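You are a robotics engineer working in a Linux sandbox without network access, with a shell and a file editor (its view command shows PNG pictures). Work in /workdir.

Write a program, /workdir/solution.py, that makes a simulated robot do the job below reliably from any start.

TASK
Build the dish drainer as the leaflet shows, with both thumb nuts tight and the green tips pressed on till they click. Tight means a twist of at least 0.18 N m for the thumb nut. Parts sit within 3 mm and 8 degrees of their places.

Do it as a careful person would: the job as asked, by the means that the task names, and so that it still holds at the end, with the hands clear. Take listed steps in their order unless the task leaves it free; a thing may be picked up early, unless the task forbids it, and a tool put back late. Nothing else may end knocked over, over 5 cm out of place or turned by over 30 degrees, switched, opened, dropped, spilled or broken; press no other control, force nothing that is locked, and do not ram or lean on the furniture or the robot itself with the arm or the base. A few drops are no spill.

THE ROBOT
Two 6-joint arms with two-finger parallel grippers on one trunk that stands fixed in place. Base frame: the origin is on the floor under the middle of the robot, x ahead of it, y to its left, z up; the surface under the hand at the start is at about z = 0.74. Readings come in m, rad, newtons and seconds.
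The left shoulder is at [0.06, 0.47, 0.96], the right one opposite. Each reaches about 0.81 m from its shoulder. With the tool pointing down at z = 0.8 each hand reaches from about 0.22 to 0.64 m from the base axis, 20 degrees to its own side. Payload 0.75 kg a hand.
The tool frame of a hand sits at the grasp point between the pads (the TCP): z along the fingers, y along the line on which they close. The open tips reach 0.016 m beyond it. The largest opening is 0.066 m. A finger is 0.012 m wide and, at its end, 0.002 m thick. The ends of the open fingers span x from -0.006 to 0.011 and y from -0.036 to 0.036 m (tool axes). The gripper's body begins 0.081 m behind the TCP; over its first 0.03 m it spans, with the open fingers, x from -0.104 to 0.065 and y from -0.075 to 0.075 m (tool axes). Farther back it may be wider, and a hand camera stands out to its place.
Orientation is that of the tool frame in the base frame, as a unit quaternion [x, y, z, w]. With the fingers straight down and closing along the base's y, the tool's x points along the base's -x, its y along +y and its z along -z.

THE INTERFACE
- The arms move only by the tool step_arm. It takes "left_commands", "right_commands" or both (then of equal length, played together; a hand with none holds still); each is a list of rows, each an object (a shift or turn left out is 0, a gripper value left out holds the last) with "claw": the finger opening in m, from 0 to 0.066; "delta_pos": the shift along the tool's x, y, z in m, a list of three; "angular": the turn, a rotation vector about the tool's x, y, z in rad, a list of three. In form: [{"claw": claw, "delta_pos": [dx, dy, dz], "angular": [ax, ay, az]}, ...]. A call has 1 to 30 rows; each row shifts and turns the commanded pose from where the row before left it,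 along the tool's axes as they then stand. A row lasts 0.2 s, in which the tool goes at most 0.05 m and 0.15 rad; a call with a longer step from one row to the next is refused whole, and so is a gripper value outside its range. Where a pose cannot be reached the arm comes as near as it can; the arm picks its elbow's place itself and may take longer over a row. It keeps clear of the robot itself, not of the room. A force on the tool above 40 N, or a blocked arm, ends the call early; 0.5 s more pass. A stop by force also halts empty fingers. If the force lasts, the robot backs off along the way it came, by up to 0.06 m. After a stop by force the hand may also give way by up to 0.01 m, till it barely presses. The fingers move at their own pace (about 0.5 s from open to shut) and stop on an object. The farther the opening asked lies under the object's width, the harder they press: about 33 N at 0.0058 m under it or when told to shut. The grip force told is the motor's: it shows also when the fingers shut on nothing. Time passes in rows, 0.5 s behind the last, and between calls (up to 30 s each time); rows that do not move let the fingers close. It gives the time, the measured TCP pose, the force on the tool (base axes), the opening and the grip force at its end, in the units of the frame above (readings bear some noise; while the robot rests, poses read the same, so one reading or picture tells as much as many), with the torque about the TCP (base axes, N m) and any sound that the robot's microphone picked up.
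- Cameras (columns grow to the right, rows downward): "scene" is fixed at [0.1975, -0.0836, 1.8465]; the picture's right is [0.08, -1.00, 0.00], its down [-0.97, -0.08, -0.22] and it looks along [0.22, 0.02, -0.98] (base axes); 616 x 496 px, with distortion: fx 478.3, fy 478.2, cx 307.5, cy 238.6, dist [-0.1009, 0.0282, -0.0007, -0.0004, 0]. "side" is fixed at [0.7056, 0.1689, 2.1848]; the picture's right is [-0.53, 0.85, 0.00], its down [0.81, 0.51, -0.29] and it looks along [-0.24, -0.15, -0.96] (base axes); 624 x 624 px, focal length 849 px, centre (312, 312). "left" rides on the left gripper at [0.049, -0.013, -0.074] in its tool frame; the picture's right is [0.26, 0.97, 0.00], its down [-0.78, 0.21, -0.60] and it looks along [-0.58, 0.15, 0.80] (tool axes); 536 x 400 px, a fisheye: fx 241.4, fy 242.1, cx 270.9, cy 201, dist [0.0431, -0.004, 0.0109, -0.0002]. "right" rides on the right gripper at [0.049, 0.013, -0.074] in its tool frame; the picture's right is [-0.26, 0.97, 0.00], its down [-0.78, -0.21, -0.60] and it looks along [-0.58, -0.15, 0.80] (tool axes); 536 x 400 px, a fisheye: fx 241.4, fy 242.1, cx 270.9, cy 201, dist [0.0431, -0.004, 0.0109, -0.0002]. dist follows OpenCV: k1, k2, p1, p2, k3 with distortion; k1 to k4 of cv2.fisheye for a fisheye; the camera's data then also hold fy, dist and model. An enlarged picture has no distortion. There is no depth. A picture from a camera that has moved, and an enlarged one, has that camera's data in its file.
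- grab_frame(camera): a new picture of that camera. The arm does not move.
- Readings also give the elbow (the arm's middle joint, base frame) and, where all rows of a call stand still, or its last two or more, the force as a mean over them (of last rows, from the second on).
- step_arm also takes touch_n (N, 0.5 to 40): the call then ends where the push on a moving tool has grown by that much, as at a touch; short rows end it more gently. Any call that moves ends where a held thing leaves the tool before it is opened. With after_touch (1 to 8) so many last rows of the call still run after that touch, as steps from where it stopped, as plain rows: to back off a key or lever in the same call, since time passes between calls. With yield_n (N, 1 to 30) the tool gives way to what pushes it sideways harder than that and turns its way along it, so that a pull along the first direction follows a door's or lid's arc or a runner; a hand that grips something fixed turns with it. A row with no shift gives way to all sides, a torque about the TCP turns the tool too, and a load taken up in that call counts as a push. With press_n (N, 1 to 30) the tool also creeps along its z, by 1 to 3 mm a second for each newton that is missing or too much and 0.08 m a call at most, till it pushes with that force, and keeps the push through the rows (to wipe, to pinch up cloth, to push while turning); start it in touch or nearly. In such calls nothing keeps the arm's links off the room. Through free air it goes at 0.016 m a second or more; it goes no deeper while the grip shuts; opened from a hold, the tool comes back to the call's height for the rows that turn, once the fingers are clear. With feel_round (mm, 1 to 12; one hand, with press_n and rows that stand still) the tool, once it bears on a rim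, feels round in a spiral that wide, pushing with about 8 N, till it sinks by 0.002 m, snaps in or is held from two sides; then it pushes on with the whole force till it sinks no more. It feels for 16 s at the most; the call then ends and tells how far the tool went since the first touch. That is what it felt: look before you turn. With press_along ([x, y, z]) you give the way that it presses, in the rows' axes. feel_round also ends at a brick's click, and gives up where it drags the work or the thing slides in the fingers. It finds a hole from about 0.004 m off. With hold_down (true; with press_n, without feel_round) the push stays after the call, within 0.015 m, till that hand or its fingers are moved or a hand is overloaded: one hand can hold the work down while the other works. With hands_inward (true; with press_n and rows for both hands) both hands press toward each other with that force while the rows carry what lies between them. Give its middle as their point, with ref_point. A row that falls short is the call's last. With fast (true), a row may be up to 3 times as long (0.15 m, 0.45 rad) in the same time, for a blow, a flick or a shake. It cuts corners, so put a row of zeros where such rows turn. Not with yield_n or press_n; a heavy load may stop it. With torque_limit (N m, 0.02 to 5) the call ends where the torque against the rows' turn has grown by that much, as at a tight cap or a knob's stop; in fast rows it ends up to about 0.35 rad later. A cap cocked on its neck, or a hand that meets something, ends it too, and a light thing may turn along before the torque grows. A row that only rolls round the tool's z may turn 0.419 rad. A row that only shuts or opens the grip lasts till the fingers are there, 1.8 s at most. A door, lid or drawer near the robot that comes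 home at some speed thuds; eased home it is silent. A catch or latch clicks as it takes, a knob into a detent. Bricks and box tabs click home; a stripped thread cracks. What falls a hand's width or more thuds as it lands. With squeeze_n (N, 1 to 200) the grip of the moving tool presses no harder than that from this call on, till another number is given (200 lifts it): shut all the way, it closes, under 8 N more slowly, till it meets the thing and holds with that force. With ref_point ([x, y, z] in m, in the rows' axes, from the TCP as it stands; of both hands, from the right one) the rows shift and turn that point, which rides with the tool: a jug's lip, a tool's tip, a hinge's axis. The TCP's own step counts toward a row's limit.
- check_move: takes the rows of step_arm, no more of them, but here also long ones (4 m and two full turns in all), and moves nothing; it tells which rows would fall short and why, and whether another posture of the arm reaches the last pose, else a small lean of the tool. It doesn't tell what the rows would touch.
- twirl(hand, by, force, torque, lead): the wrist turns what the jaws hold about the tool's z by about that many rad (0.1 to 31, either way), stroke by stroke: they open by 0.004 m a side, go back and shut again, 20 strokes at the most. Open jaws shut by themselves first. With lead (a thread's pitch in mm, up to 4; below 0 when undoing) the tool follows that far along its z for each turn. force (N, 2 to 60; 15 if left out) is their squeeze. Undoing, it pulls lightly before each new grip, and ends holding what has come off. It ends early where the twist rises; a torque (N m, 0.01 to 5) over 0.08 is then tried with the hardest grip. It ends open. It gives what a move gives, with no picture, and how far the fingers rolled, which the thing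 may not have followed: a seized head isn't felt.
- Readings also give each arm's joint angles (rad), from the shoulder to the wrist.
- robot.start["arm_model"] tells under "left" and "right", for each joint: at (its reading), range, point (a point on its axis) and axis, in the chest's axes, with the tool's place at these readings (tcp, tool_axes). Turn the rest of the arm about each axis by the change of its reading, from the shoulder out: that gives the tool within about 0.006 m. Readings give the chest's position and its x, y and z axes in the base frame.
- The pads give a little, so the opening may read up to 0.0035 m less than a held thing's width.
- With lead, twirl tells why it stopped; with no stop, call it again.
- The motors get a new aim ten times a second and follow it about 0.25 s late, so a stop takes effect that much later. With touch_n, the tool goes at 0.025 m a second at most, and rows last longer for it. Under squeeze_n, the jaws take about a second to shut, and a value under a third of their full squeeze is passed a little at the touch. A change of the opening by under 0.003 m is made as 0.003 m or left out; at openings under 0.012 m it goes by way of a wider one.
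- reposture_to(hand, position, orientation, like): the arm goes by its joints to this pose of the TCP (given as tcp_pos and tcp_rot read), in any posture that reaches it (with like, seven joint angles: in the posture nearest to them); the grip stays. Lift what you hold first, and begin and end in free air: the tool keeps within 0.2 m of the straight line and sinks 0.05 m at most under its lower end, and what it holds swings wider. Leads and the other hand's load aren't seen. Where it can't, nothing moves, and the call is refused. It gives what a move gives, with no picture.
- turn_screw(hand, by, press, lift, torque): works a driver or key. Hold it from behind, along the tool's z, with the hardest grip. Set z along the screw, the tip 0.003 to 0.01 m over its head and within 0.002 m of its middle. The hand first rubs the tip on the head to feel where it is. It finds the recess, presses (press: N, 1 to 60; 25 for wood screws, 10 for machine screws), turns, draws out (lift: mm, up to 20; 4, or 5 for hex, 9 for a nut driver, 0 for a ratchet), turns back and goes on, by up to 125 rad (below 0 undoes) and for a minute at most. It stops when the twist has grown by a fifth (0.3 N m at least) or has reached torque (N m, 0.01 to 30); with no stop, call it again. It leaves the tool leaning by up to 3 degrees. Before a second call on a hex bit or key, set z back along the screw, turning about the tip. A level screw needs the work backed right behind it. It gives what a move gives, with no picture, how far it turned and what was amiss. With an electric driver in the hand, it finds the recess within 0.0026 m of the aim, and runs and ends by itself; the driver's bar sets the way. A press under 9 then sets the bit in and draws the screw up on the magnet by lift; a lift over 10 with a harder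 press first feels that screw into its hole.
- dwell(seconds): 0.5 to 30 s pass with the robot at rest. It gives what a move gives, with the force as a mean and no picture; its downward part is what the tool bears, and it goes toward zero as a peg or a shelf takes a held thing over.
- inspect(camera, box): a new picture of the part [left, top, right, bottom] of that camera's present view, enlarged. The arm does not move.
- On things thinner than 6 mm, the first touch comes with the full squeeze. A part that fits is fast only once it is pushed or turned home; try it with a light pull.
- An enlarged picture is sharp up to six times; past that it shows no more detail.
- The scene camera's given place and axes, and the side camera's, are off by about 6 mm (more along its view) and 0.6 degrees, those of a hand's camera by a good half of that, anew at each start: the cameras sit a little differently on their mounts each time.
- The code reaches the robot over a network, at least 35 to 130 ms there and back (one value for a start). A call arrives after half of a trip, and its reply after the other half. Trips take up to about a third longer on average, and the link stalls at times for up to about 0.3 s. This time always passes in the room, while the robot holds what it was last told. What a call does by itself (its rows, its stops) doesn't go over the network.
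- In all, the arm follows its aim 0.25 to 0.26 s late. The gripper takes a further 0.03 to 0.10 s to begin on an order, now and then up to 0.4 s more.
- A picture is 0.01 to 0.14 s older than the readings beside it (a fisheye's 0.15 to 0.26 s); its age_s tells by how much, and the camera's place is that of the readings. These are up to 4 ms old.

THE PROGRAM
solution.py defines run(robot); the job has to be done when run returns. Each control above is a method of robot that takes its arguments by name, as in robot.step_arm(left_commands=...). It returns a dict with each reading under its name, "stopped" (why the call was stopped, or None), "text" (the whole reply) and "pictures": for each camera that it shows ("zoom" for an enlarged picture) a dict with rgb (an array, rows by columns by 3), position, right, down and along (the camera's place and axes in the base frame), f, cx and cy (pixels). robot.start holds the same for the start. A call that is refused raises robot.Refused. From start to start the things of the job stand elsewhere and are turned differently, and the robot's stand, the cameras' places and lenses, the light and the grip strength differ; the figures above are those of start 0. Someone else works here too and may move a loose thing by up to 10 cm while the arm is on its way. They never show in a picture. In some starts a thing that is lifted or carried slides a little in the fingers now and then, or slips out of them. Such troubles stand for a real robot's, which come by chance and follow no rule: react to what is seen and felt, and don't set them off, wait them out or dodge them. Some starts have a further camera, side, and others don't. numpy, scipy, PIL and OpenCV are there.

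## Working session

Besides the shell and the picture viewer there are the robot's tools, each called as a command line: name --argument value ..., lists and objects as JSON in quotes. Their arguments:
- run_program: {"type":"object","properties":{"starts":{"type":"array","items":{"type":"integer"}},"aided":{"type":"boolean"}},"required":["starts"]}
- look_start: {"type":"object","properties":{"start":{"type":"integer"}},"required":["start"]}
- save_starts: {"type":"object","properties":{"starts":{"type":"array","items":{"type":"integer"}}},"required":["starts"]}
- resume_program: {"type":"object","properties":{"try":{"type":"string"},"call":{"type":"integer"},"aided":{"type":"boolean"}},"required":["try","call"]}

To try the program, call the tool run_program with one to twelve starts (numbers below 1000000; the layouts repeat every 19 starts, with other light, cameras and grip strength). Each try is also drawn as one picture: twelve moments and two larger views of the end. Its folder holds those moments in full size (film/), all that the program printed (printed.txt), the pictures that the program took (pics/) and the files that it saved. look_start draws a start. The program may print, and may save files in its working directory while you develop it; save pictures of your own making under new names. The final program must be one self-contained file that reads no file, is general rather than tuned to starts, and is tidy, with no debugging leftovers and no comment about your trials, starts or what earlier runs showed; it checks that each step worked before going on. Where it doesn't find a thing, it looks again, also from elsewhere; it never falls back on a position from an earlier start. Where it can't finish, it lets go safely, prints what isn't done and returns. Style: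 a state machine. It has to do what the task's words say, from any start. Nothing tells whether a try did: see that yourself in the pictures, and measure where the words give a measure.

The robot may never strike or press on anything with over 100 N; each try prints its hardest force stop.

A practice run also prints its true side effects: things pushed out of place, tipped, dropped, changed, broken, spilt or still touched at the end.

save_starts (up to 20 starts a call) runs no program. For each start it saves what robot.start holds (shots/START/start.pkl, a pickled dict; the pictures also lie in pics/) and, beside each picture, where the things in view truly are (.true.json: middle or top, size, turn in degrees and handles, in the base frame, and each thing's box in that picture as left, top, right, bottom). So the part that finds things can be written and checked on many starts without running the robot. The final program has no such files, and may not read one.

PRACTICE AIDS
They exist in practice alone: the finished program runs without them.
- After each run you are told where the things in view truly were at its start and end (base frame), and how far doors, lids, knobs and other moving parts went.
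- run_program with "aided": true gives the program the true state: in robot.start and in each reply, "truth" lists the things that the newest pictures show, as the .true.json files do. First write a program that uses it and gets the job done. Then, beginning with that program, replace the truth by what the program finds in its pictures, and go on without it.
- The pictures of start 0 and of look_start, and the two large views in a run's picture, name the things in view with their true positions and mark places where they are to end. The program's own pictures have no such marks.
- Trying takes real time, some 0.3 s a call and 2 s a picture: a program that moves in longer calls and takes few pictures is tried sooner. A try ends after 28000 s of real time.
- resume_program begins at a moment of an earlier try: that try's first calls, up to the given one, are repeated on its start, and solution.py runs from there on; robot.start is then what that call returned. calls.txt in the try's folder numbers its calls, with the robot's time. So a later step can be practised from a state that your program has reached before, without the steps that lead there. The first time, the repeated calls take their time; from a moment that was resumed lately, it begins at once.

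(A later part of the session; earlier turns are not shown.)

View /workdir/pics/all0.png

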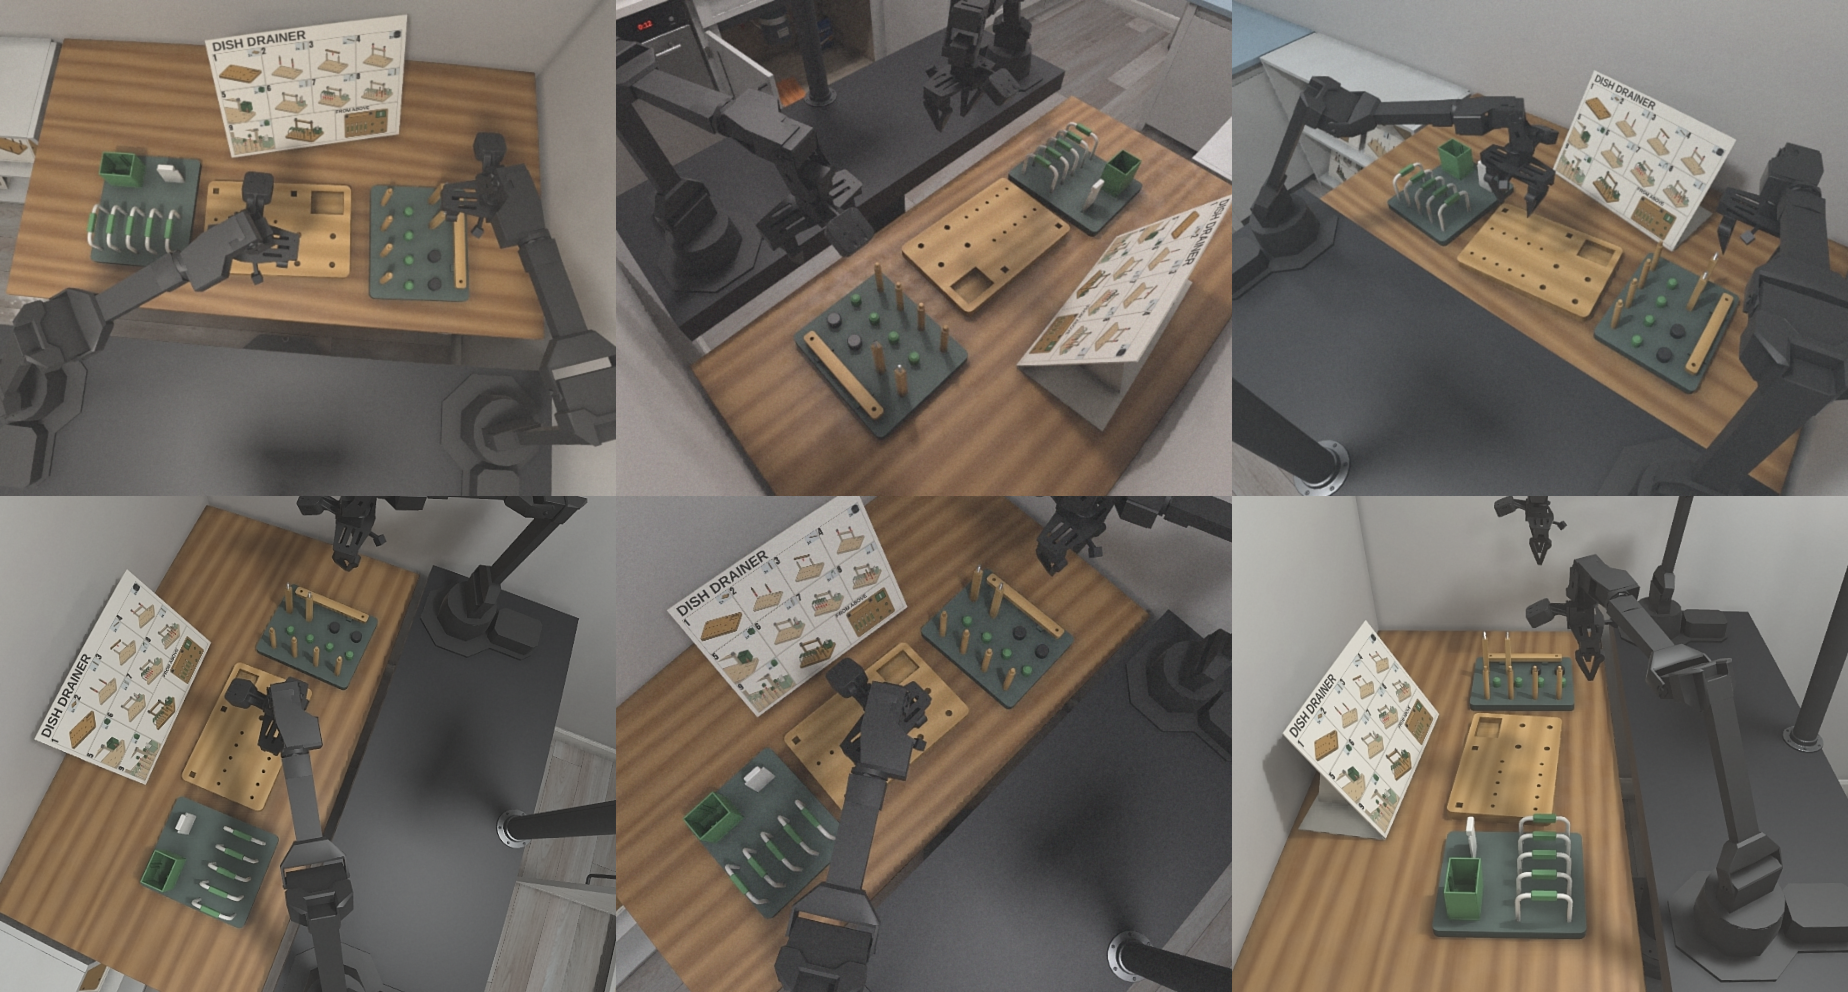

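View /workdir/pics/all6.png

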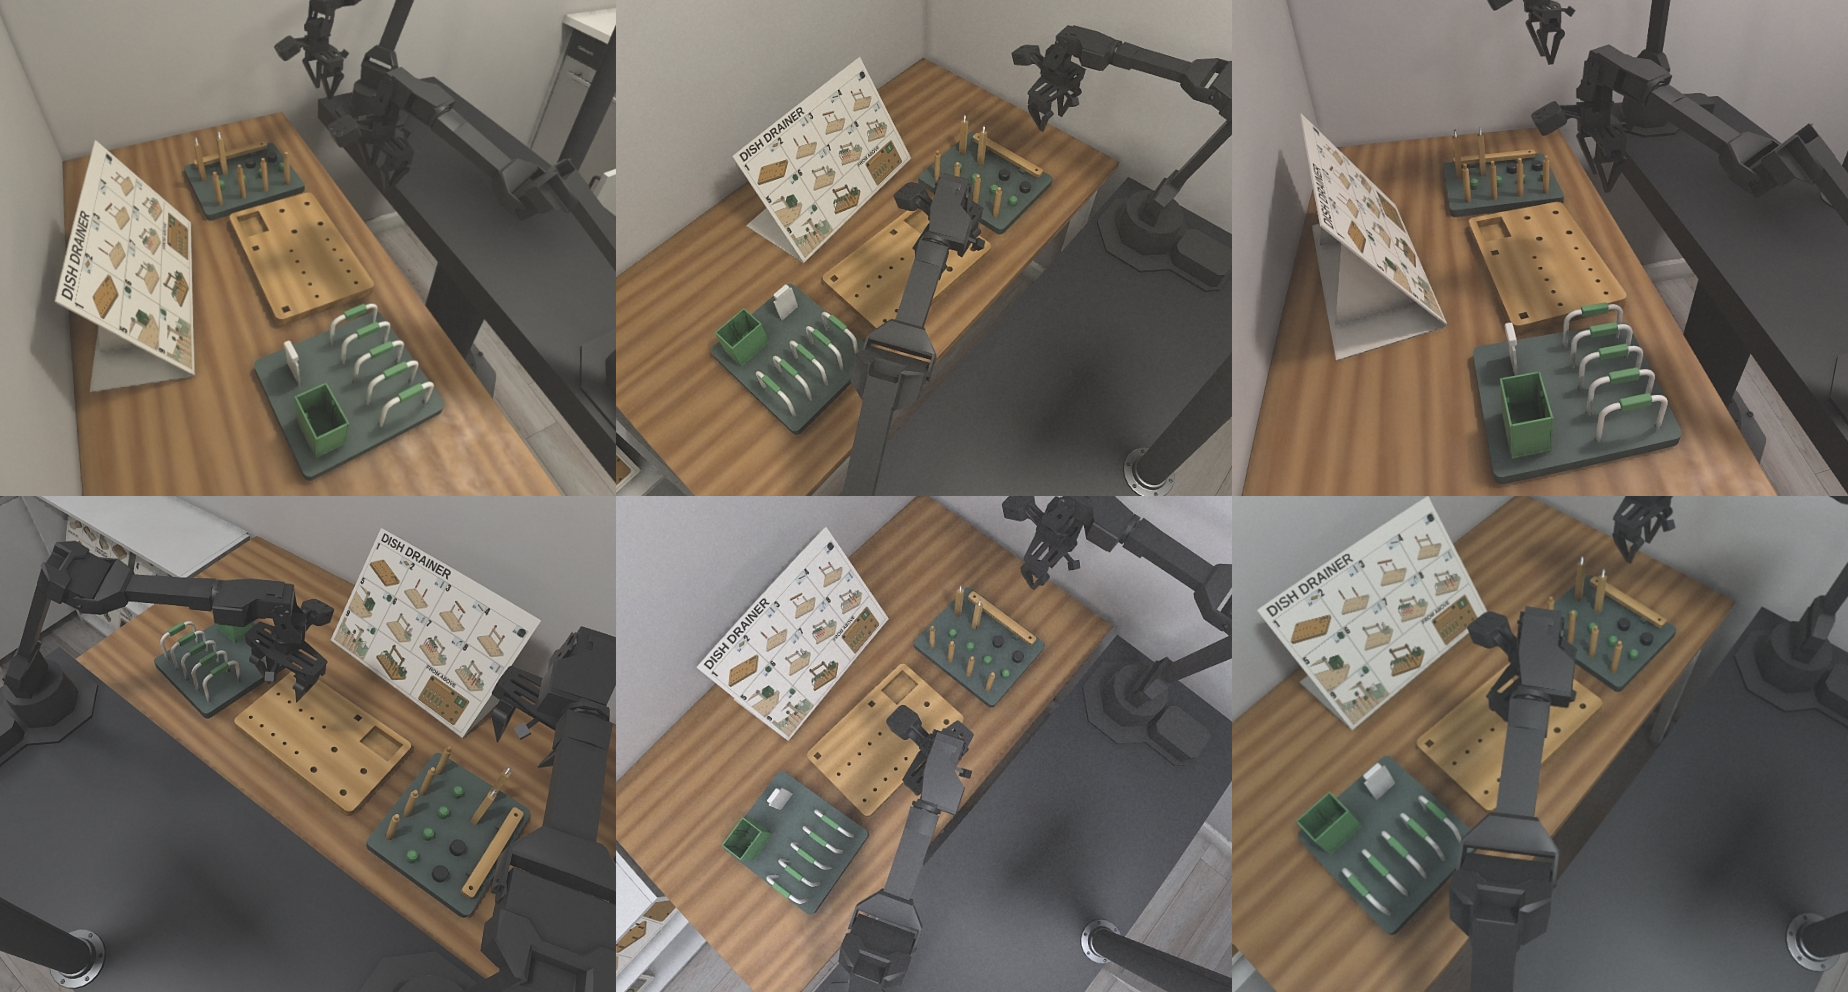

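View /workdir/pics/all12.png

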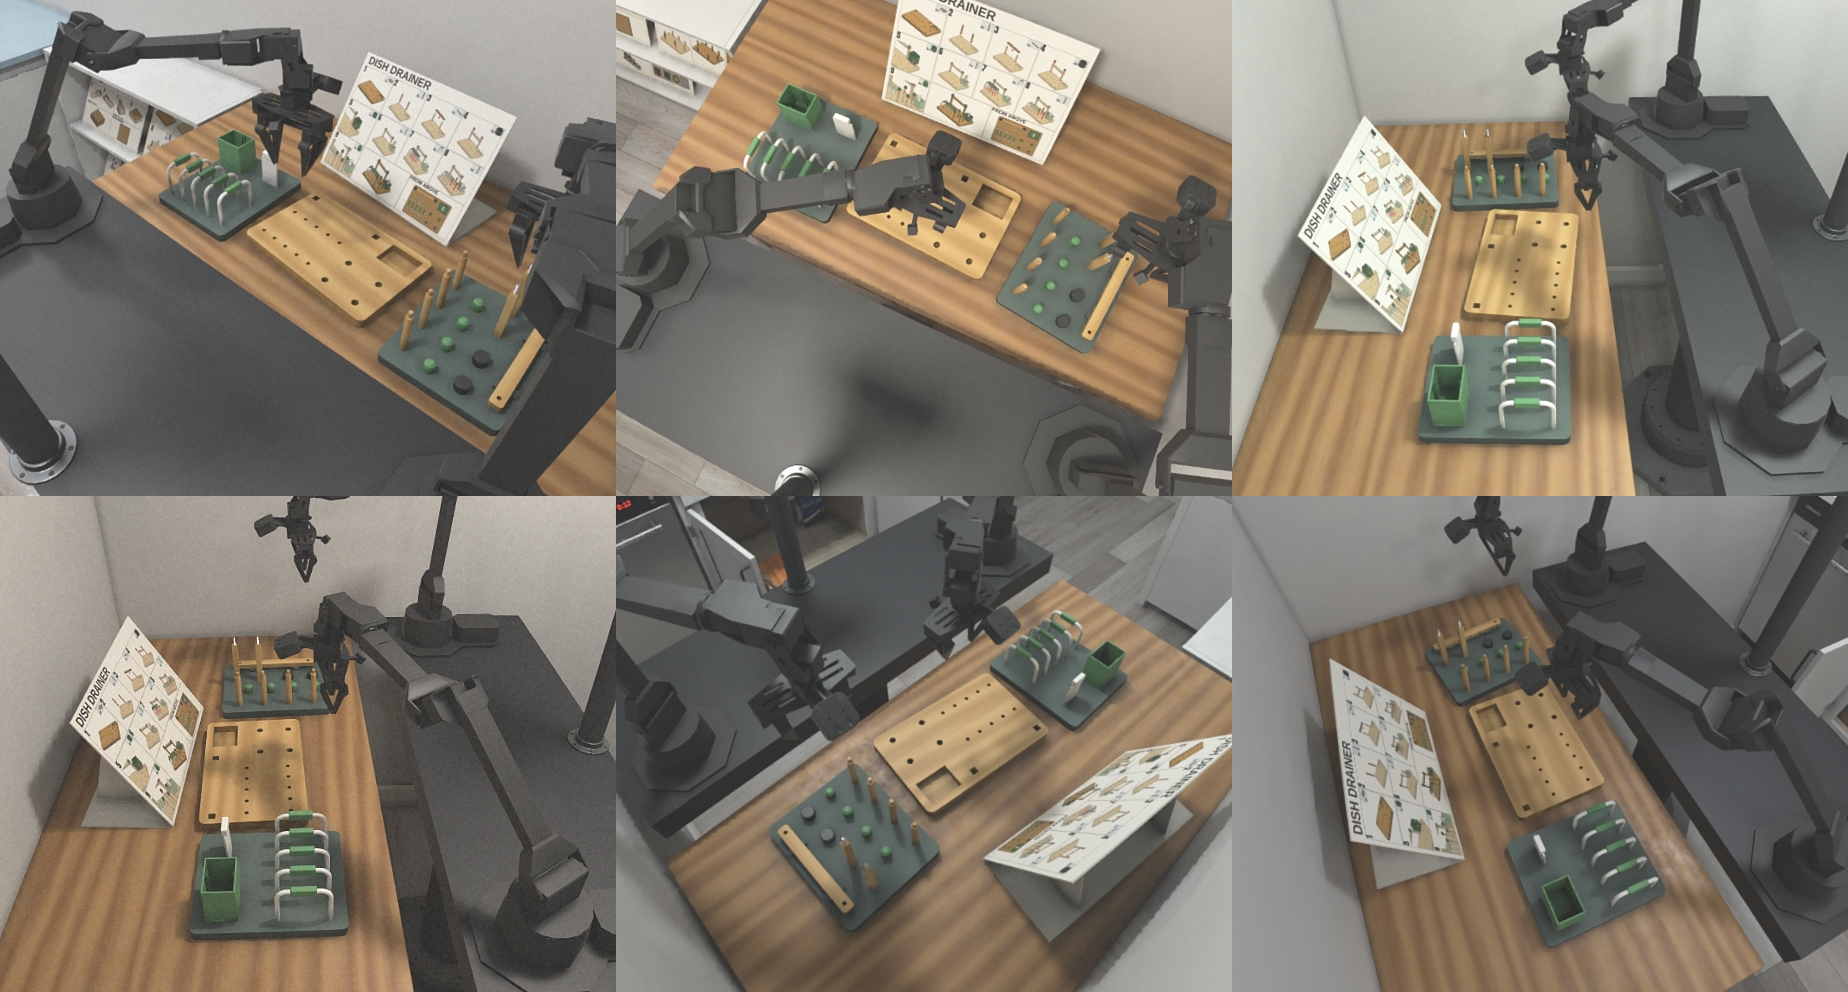

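```bash
cd /workdir; python3 - <<'E'
import json, numpy as np
for s in range(19):
    T={}
    for c in ('scene','side','left','right'):
        try: t=json.load(open(f'/workdir/shots/{s}/pics/000_{c}.true.json'))['things']
        except Exception as e: continue
        for x in t:
            key=(x['name'],tuple(x['centre']))
            T[key]=x
    names={}
    for (n,c),x in T.items(): names.setdefault(n,[]).append((c[:2],x['yaw']))
    print(s, 'base',names['dish drainer base'], 'cup',names['cutlery cup'],'rail',names['cloth rail'], sorted(set(names)-{'dish drainer base','cutlery cup','cloth rail','plate hoop','bottle peg','rail post','cup divider','peg tip'}), len(names.get('peg tip',[])))
E
```

```text
0 base [((0.457, 0.007), -87.0)] cup [((0.558, 0.38), -90.0)] rail [((0.456, -0.416), 2.0)] [] 1
1 base [((0.4, 0.015), -92.0)] cup [((0.508, 0.38), -90.0)] rail [((0.43, -0.423), 0.0)] [] 1
2 base [((0.4, 0.008), -83.0)] cup [((0.518, 0.382), -94.0)] rail [((0.428, -0.405), 0.0)] [] 1
3 base [((0.466, 0.003), -91.0)] cup [((0.508, 0.38), -90.0)] rail [((0.399, -0.416), -4.0)] [] 1
4 base [((0.448, 0.014), -93.0)] cup [((0.523, 0.38), -90.0)] rail [((0.416, -0.414), 2.0)] [] 1
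5 base [((0.45, 0.0), -95.0)] cup [((0.508, 0.38), -90.0)] rail [((0.431, -0.424), 1.0)] [] 1
6 base [((0.443, -0.111), -89.0)] cup [((0.56, 0.292), -87.0)] rail [((0.481, -0.512), 3.0)] [] 1
7 base [((0.447, -0.104), -94.0)] cup [((0.558, 0.28), -90.0)] rail [((0.476, -0.523), 0.0)] [] 1
8 base [((0.45, -0.046), -83.0)] cup [((0.558, 0.33), -90.0)] rail [((0.478, -0.455), 0.0)] [] 1
9 base [((0.416, 0.001), -93.0)] cup [((0.527, 0.372), -98.0)] rail [((0.406, -0.426), 0.0)] [] 1
10 base [((0.449, -0.042), -93.0)] cup [((0.513, 0.349), -83.0)] rail [((0.436, -0.48), 0.0)] [] 1
11 base [((0.456, -0.05), -95.0)] cup [((0.563, 0.333), -93.0)] rail [((0.448, -0.475), -4.0)] [] 1
12 base [((0.424, -0.002), -96.0)] cup [((0.508, 0.38), -90.0)] rail [((0.398, -0.421), 0.0)] [] 1
13 base [((0.436, 0.008), -93.0)] cup [((0.508, 0.38), -90.0)] rail [((0.403, -0.423), -7.0)] [] 1
14 base [((0.481, 0.002), -97.0)] cup [((0.615, 0.386), -92.0)] rail [((0.538, -0.411), 1.0)] [] 1
15 base [((0.517, -0.037), -88.0)] cup [((0.558, 0.33), -90.0)] rail [((0.474, -0.46), 2.0)] [] 1
16 base [((0.402, 0.003), -97.0)] cup [((0.508, 0.38), -90.0)] rail [((0.425, -0.414), 0.0)] [] 1
17 base [((0.415, -0.054), -89.0)] cup [((0.52, 0.324), -91.0)] rail [((0.442, -0.473), 8.0)] [] 1
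18 base [((0.5, -0.042), -98.0)] cup [((0.567, 0.33), -92.0)] rail [((0.481, -0.471), -1.0)] [] 1
```

```bash
mkdir -p /workdir/dev; cd /workdir; cat > solution.py <<'E'
import numpy as np, time, pickle, os, sys
from scipy.spatial.transform import Rotation as Ro
from PIL import Image
np.set_printoptions(precision=4, suppress=True)
DOWN=np.diag([-1.,1,-1])
def Rz(a): return Ro.from_rotvec([0,0,a]).as_matrix()
def run(robot):
    print(os.getcwd(), os.listdir('.'), os.cpu_count(), sys.version, [m for m in dir(robot) if m[0]!='_'])
    S={'r':robot.start}
    cmd={h:(np.array(robot.start[h+'_tcp_pos']),Ro.from_quat(robot.start[h+'_tcp_rot']).as_matrix()) for h in('left','right')}
    log=[]
    def go(h,p,R,**kw):
        p0,R0=cmd[h]; p=np.array(p,float)
        rv=Ro.from_matrix(R0.T@R).as_rotvec()
        n=max(1,int(np.ceil(max(np.linalg.norm(p-p0)/.03,np.linalg.norm(rv)/.12))))
        rows=[]
        for i in range(n):
            Ri=R0@Ro.from_rotvec(rv*i/n).as_matrix()
            rows.append({'delta_pos':(Ri.T@(p-p0)/n).tolist(),'angular':(rv/n).tolist()})
        t=time.time()
        r=robot.step_arm(**{h+'_commands':rows},**kw)
        cmd[h]=(p,R)
        Rm=Ro.from_quat(r[h+'_tcp_rot']).as_matrix()
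        print(h,n,'t',r['clock'],'real %.2f'%(time.time()-t),'err mm',(np.array(r[h+'_tcp_pos'])-p)*1e3,'deg',np.degrees(Ro.from_matrix(Rm@R.T).as_rotvec()),'F',r[h+'_wrist_force'],r['stopped'],list(r['pictures']))
        S['r']=r
        return r
    def shot(h,tag,box=None):
        t=time.time()
        r=robot.grab_frame(camera=h) if box is None else robot.inspect(camera=h,box=box)
        p=r['pictures'][h if box is None else 'zoom']
        print('shot',tag,'real %.2f'%(time.time()-t),p['rgb'].shape,r['text'][:200], [k for k in r])
        log.append((tag,h,p,{k:v for k,v in S['r'].items() if k!='pictures'}))
    r=go('right',*cmd['right']); print(r['text'])
    r=go('right',*cmd['right'])
    for d in ([0,0,.03],[0,0,0],[0,0,-.03],[0,0,0],[.001,0,0],[.001,0,0],[.001,0,0],[.001,0,0],[.001,0,0],[-.001,0,0],[-.001,0,0],[-.001,0,0],[-.001,0,0],[-.001,0,0]):
        go('right',cmd['right'][0]+d,cmd['right'][1])
    go('left',[.35,.33,1.0],DOWN); shot('left','L1')
    go('left',[.45,.33,.95],DOWN); shot('left','L2')
    go('left',[.52,.33,.93],DOWN); shot('left','L3')
    go('right',[.42,-.33,.97],DOWN); shot('right','R1'); shot('right','R1z',[168,50,368,200]);shot('right','R1z2',[0,0,268,200])
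    go('right',[.36,-.2,.97],DOWN); shot('right','R2')
    go('right',[.40,-.03,.92],DOWN); shot('right','R3')
    go('right',[.40,-.03,.85],DOWN); shot('right','R4')
    go('right',[.40,-.03,1.0],DOWN)
    go('right',[.25,-.4,1.1],DOWN)
    go('left',[.3,.5,1.1],DOWN)
    shot('scene','S'); shot('side','D')
    for i,b in enumerate(([70,130,215,280],[195,165,360,290],[360,170,490,310],[85,140,200,200],[410,170,490,240],[380,230,480,305],[85,195,190,265],[280,175,360,235])):
        shot('scene',f'S{i}',b)
    pickle.dump(log,open('log.pkl','wb'))
E
```

```text
(no output)
```

run_program --starts '[0]'

```text
start 0: the program ran to its end; ended at 36 s after 45 calls; force stops 0; side effects: none; picture: runs/003_start0/film.png
truly, at the start (base frame, m): dish drainer base middle [0.457, 0.007, 0.752], turned -87.0 degrees; plate hoop middle [0.418, 0.415, 0.793], turned -90.0 degrees; plate hoop middle [0.418, 0.371, 0.793], turned -90.0 degrees; plate hoop middle [0.418, 0.327, 0.793], turned -90.0 degrees; plate hoop middle [0.418, 0.283, 0.793], turned -90.0 degrees; plate hoop middle [0.418, 0.239, 0.793], turned -90.0 degrees; bottle peg middle [0.354, -0.245, 0.801], turned -88.0 degrees; bottle peg middle [0.416, -0.243, 0.801], turned -88.0 degrees; bottle peg middle [0.478, -0.24, 0.801], turned -88.0 degrees; bottle peg middle [0.54, -0.238, 0.801], turned -88.0 degrees; rail post middle [0.553, -0.352, 0.818], turned -88.0 degrees; rail post middle [0.493, -0.355, 0.818], turned -88.0 degrees; cloth rail middle [0.456, -0.416, 0.774], turned 2.0 degrees; cutlery cup middle [0.558, 0.38, 0.8], turned -90.0 degrees; cup divider middle [0.555, 0.265, 0.795], turned 0.0 degrees; peg tip middle [0.346, -0.303, 0.771], turned -88.0 degrees
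truly, at the end (base frame, m): dish drainer base middle [0.457, 0.007, 0.752], turned -87.0 degrees; plate hoop middle [0.418, 0.415, 0.793], turned -90.0 degrees; plate hoop middle [0.418, 0.371, 0.793], turned -90.0 degrees; plate hoop middle [0.418, 0.327, 0.793], turned -90.0 degrees; plate hoop middle [0.418, 0.283, 0.793], turned -90.0 degrees; plate hoop middle [0.418, 0.239, 0.793], turned -90.0 degrees; bottle peg middle [0.354, -0.245, 0.801], turned -88.0 degrees; bottle peg middle [0.416, -0.243, 0.801], turned -88.0 degrees; bottle peg middle [0.478, -0.24, 0.801], turned -88.0 degrees; bottle peg middle [0.54, -0.238, 0.801], turned -88.0 degrees; rail post middle [0.553, -0.352, 0.818], turned -88.0 degrees; rail post middle [0.493, -0.355, 0.818], turned -88.0 degrees; cloth rail middle [0.456, -0.416, 0.774], turned 2.0 degrees; cutlery cup middle [0.558, 0.38, 0.8], turned -90.0 degrees; cup divider middle [0.555, 0.265, 0.795], turned 0.0 degrees; peg tip middle [0.346, -0.303, 0.771], turned -88.0 degrees
, cx and cy of its own', 'pictures']
shot R1z2 real 0.53 (536, 536, 3) 1.04 times; it has an f, cx and cy of its own ['stopped', 'text', '1.04 times; it has an f, cx and cy of its own', 'pictures']
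right 5 t 22.7 real 0.73 err mm [-0.9 -1.   0.3] deg [ 0.     -0.2292  0.2292] F [-4.9, -2.6, -1.5] None []
shot R2 real 0.82 (400, 536, 3) taken ['stopped', 'text', 'taken', 'pictures']
right 7 t 24.9 real 1.04 err mm [ 2.1 -0.7 -0.5] deg [-0.4584 -0.2292  0.2292] F [-6.0, -7.2, -0.6] None []
shot R3 real 0.66 (400, 536, 3) taken ['stopped', 'text', 'taken', 'pictures']
right 3 t 26.2 real 0.59 err mm [3.3 1.6 5.3] deg [-0.1146 -0.3438  0.2292] F [0.3, 0.4, 1.7] None []
shot R4 real 0.61 (400, 536, 3) taken ['stopped', 'text', 'taken', 'pictures']
right 6 t 28.3 real 0.85 err mm [ 0.8 -0.3 -2.5] deg [-0.2292 -0.3438 -0.1146] F [-3.2, -4.1, -1.1] None []
right 14 t 31.8 real 1.91 err mm [ 0.9  1.5 -1.9] deg [ 0.1146 -0.573  -0.1146] F [2.9, 1.9, 0.9] None []
left 11 t 34.7 real 1.24 err mm [ 1.1  2.6 -2.9] deg [-1.1459  0.2292  0.1146] F [2.2, 0.5, 0.7] None []
shot S real 0.84 (496, 616, 3) taken ['stopped', 'text', 'taken', 'pictures']
shot D real 0.51 (624, 624, 3) taken ['stopped', 'text', 'taken', 'pictures']
shot S0 real 0.47 (500, 616, 3) 3.25 times; it has an f, cx and cy of its own ['stopped', 'text', '3.25 times; it has an f, cx and cy of its own', 'pictures']
shot S1 real 0.45 (500, 616, 3) 3.71 times; it has an f, cx and cy of its own ['stopped', 'text', '3.71 times; it has an f, cx and cy of its own', 'pictures']
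shot S2 real 0.46 (500, 616, 3) 3.51 times; it has an f, cx and cy of its own ['stopped', 'text', '3.51 times; it has an f, cx and cy of its own', 'pictures']
shot S3 real 0.53 (500, 616, 3) 5.13 times; it has an f, cx and cy of its own ['stopped', 'text', '5.13 times; it has an f, cx and cy of its own', 'pictures']
shot S4 real 0.47 (500, 616, 3) 7.02 times; it has an f, cx and cy of its own ['stopped', 'text', '7.02 times; it has an f, cx and cy of its own', 'pictures']
shot S5 real 0.50 (500, 616, 3) 6.01 times; it has an f, cx and cy of its own ['stopped', 'text', '6.01 times; it has an f, cx and cy of its own', 'pictures']
shot S6 real 0.48 (500, 616, 3) 5.64 times; it has an f, cx and cy of its own ['stopped', 'text', '5.64 times; it has an f, cx and cy of its own', 'pictures']
shot S7 real 0.48 (500, 616, 3) 7.69 times; it has an f, cx and cy of its own ['stopped', 'text', '7.69 times; it has an f, cx and cy of its own', 'pictures']
```

```bash
cd /workdir; d=$(ls -d runs/* | tail -1); echo $d; cat $d/printed.txt; ls $d $d/pics; cat $d/calls.txt | head -20
```

```text
runs/003_start0
/workdir/runs/003_start0 ['.link', 'solution.py', 'printed.txt', 'pics'] 2 3.13.15 (main, Aug  5 2026, 12:25:43) [GCC 15.3.0] ['Refused', 'start']
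right 1 t 0.8 real 0.43 err mm [0.1 0.  0. ] deg [0. 0. 0.] F [-2.4, -0.5, -1.0] None []
clock: 0.8
left_tcp_pos: [0.3503, 0.0259, 1.0012]
left_tcp_rot: [0.004, 1.0, 0.009, -0.006]
left_wrist_force: [-4.5, 6.4, -2.2]
left_mean force: [-4.32, 6.82, -3.08]
left_ft_torque: [-0.07, -0.07, 0.03]
left_width: 0.0659
left_grip_force: 0.1
left_joint angles: [0.991, 0.703, 0.0, 0.7, 0.0, 1.761, 0.984]
left_elbow: [0.1909, 0.2701, 1.15]
right_tcp_pos: [0.4548, -0.3697, 0.9907]
right_tcp_rot: [-0.001, 1.0, -0.001, -0.007]
right_wrist_force: [-2.4, -0.5, -1.0]
right_mean force: [-1.64, -0.2, -0.75]
right_ft_torque: [0.07, -0.09, 0.01]
right_width: 0.0659
right_grip_force: 0.1
right_joint angles: [0.248, 0.188, 0.0, 1.559, 0.002, 1.408, 0.244]
right_elbow: [0.1709, -0.4419, 1.2429]
right joints allow a turn about the tool's z of: [2.793, -3.316]
chest position: [0.0001, -0.0, 0.9598]
chest axes: [[1.0, 0.0, 0.0], [0.0, 1.0, 0.0], [0.0, 0.0, 1.0]]
right 1 t 1.7 real 0.38 err mm [0.1 0.  0. ] deg [0. 0. 0.] F [-2.1, -1.8, -0.3] None []
right 1 t 2.5 real 0.39 err mm [ 0.2 -0.1 -7.1] deg [-0.2301  0.9164  0.0007] F [0.7, -0.6, -2.1] None []
right 1 t 3.3 real 0.39 err mm [ 0.3 -0.2 -6.2] deg [-0.23    0.8018  0.0008] F [0.5, 0.3, -2.6] None []
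right 2 t 4.4 real 0.49 err mm [0.8 0.  3.8] deg [ 0.0001 -0.1146  0.0001] F [2.8, 0.6, 1.9] None []
right 1 t 5.2 real 0.37 err mm [ 0.8 -0.1  3.5] deg [ 0.0001 -0.1146  0.0001] F [1.5, 0.2, 1.2] None []
right 1 t 6.1 real 0.70 err mm [-0.3 -0.1  3.4] deg [ 0.0001 -0.1146  0.0001] F [-1.7, -0.8, 1.0] None []
right 1 t 6.9 real 0.38 err mm [-1.2 -0.1  3.4] deg [ 0.0001 -0.1146  0.0001] F [-3.4, 0.4, -0.2] None []
right 1 t 7.8 real 0.39 err mm [-1.8 -0.3  2. ] deg [-0.1147  0.1145  0.0007] F [-3.5, -1.5, -0.7] None []
right 1 t 8.6 real 0.36 err mm [-2.4 -0.2  1.9] deg [-0.1147  0.1145  0.0007] F [-5.3, -1.8, -1.6] None []
right 1 t 9.4 real 0.43 err mm [-2.4  0.2  1.2] deg [-0.1147  0.1145  0.0007] F [-5.3, -1.8, -1.2] None []
right 1 t 10.3 real 0.42 err mm [-1.3  0.2  1.2] deg [-0.1147  0.1145  0.0007] F [-2.0, -0.7, -0.2] None []
right 1 t 11.1 real 0.65 err mm [-0.3  0.2  1.2] deg [-0.1147  0.1145  0.0007] F [0.2, -0.1, 0.2] None []
right 1 t 11.9 real 0.39 err mm [0.8 0.2 1.2] deg [-0.1147  0.1145  0.0007] F [3.1, 0.8, 2.2] None []
right 1 t 12.8 real 0.37 err mm [1.2 0.  0.2] deg [-0.1148  0.2291  0.0006] F [3.7, 0.4, 1.4] None []
right 1 t 13.6 real 0.38 err mm [ 1.5 -0.2 -1. ] deg [-0.1149  0.3436  0.0005] F [5.1, 1.1, 1.7] None []
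left 11 t 16.5 real 1.25 err mm [ 1.  -1.1 -1.1] deg [-0.4584  0.4584  0.3438] F [4.9, -2.7, 2.0] None []
shot L1 real 0.95 (400, 536, 3) taken ['stopped', 'text', 'taken', 'pictures']
left 4 t 18.1 real 0.67 err mm [-4.9  0.8 -0.6] deg [-0.5729  0.5729  0.2292] F [-4.0, 1.6, -1.6] None []
shot L2 real 0.64 (400, 536, 3) taken ['stopped', 'text', 'taken', 'pictures']
left 3 t 19.4 real 0.60 err mm [-4.3 -0.4  0.5] deg [-0.6875  0.3438  0.    ] F [-6.1, 2.5, -1.7] None []
shot L3 real 0.69 (400, 536, 3) taken ['stopped', 'text', 'taken', 'pictures']
right 2 t 20.6 real 0.51 err mm [ 2.1  0.1 -4.2] deg [-0.2292  0.9167  0.2292] F [5.2, 2.3, 0.0] None []
shot R1 real 0.64 (400, 536, 3) taken ['stopped', 'text', 'taken', 'pictures']
shot R1z real 0.56 (536, 536, 3) 2.24 times; it has an f, cx and cy of its own ['stopped', 'text', '2.24 times; it has an f, cx and cy of its own', 'pictures']
shot R1z2 real 0.53 (536, 536, 3) 1.04 times; it has an f, cx and cy of its own ['stopped', 'text', '1.04 times; it has an f, cx and cy of its own', 'pictures']
right 5 t 22.7 real 0.73 err mm [-0.9 -1.   0.3] deg [ 0.     -0.2292  0.2292] F [-4.9, -2.6, -1.5] None []
shot R2 real 0.82 (400, 536, 3) taken ['stopped', 'text', 'taken', 'pictures']
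right 7 t 24.9 real 1.04 err mm [ 2.1 -0.7 -0.5] deg [-0.4584 -0.2292  0.2292] F [-6.0, -7.2, -0.6] None []
shot R3 real 0.66 (400, 536, 3) taken ['stopped', 'text', 'taken', 'pictures']
right 3 t 26.2 real 0.59 err mm [3.3 1.6 5.3] deg [-0.1146 -0.3438  0.2292] F [0.3, 0.4, 1.7] None []
shot R4 real 0.61 (400, 536, 3) taken ['stopped', 'text', 'taken', 'pictures']
right 6 t 28.3 real 0.85 err mm [ 0.8 -0.3 -2.5] deg [-0.2292 -0.3438 -0.1146] F [-3.2, -4.1, -1.1] None []
right 14 t 31.8 real 1.91 err mm [ 0.9  1.5 -1.9] deg [ 0.1146 -0.573  -0.1146] F [2.9, 1.9, 0.9] None []
left 11 t 34.7 real 1.24 err mm [ 1.1  2.6 -2.9] deg [-1.1459  0.2292  0.1146] F [2.2, 0.5, 0.7] None []
shot S real 0.84 (496, 616, 3) taken ['stopped', 'text', 'taken', 'pictures']
shot D real 0.51 (624, 624, 3) taken ['stopped', 'text', 'taken', 'pictures']
shot S0 real 0.47 (500, 616, 3) 3.25 times; it has an f, cx and cy of its own ['stopped', 'text', '3.25 times; it has an f, cx and cy of its own', 'pictures']
shot S1 real 0.45 (500, 616, 3) 3.71 times; it has an f, cx and cy of its own ['stopped', 'text', '3.71 times; it has an f, cx and cy of its own', 'pictures']
shot S2 real 0.46 (500, 616, 3) 3.51 times; it has an f, cx and cy of its own ['stopped', 'text', '3.51 times; it has an f, cx and cy of its own', 'pictures']
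shot S3 real 0.53 (500, 616, 3) 5.13 times; it has an f, cx and cy of its own ['stopped', 'text', '5.13 times; it has an f, cx and cy of its own', 'pictures']
shot S4 real 0.47 (500, 616, 3) 7.02 times; it has an f, cx and cy of its own ['stopped', 'text', '7.02 times; it has an f, cx and cy of its own', 'pictures']
shot S5 real 0.50 (500, 616, 3) 6.01 times; it has an f, cx and cy of its own ['stopped', 'text', '6.01 times; it has an f, cx and cy of its own', 'pictures']
shot S6 real 0.48 (500, 616, 3) 5.64 times; it has an f, cx and cy of its own ['stopped', 'text', '5.64 times; it has an f, cx and cy of its own', 'pictures']
shot S7 real 0.48 (500, 616, 3) 7.69 times; it has an f, cx and cy of its own ['stopped', 'text', '7.69 times; it has an f, cx and cy of its own', 'pictures']
runs/003_start0:
calls.txt
film
film.png
log.pkl
pics
printed.txt
solution.py

runs/003_start0/pics:
000_left.json
000_left.png
000_right.json
000_right.png
000_scene.json
000_scene.png
000_side.json
000_side.png
021_left.json
021_left.png
023_left.json
023_left.png
025_left.json
025_left.png
027_right.json
027_right.png
028_zoom.json
028_zoom.png
029_zoom.json
029_zoom.png
032_right.json
032_right.png
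034_right.json
034_right.png
036_right.json
036_right.png
042_scene.json
042_scene.png
043_side.json
043_side.png
044_zoom.json
044_zoom.png
045_zoom.json
045_zoom.png
046_zoom.json
046_zoom.png
047_zoom.json
047_zoom.png
048_zoom.json
048_zoom.png
049_zoom.json
049_zoom.png
050_zoom.json
050_zoom.png
051_zoom.json
051_zoom.png
1 0.8 s step_arm
2 1.7 s step_arm
3 2.5 s step_arm
4 3.3 s step_arm
5 4.4 s step_arm
6 5.2 s step_arm
7 6.1 s step_arm
8 6.9 s step_arm
9 7.8 s step_arm
10 8.6 s step_arm
11 9.4 s step_arm
12 10.3 s step_arm
13 11.1 s step_arm
14 11.9 s step_arm
15 12.8 s step_arm
16 13.6 s step_arm
17 16.5 s step_arm
18 16.6 s grab_frame
19 18.1 s step_arm
20 18.2 s grab_frame
```

```bash
cd /workdir; cat > dev/mont.py <<'E'
import sys, glob
from PIL import Image, ImageDraw
def mont(files,out,cols=3,scale=1.0,labels=None):
    ims=[Image.open(f).convert('RGB') if isinstance(f,str) else Image.fromarray(f) for f in files]
    w=int(max(i.width for i in ims)*scale); h=int(max(i.height for i in ims)*scale)
    cols=min(cols,len(ims))
    rows=(len(ims)+cols-1)//cols
    M=Image.new('RGB',(w*cols,h*rows))
    for k,i in enumerate(ims):
        if scale!=1: i=i.resize((int(i.width*scale),int(i.height*scale)),Image.LANCZOS)
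        lab=labels[k] if labels else (files[k].split('/')[-1] if isinstance(files[k],str) else str(k))
        ImageDraw.Draw(i).text((3,3),lab,fill=(255,255,0))
        M.paste(i,((k%cols)*w,(k//cols)*h))
    M.save(out)
if __name__=='__main__':
    mont(sys.argv[4:],sys.argv[1],int(sys.argv[2]),float(sys.argv[3]))
E
d=runs/003_start0/pics; python3 dev/mont.py pics/m.png 3 1 $d/02[1-9]*.png $d/03*.png; python3 dev/mont.py pics/m2.png 3 1 $d/042*.png $d/04[4-9]*.png $d/05*.png
```

```text
(no output)
```

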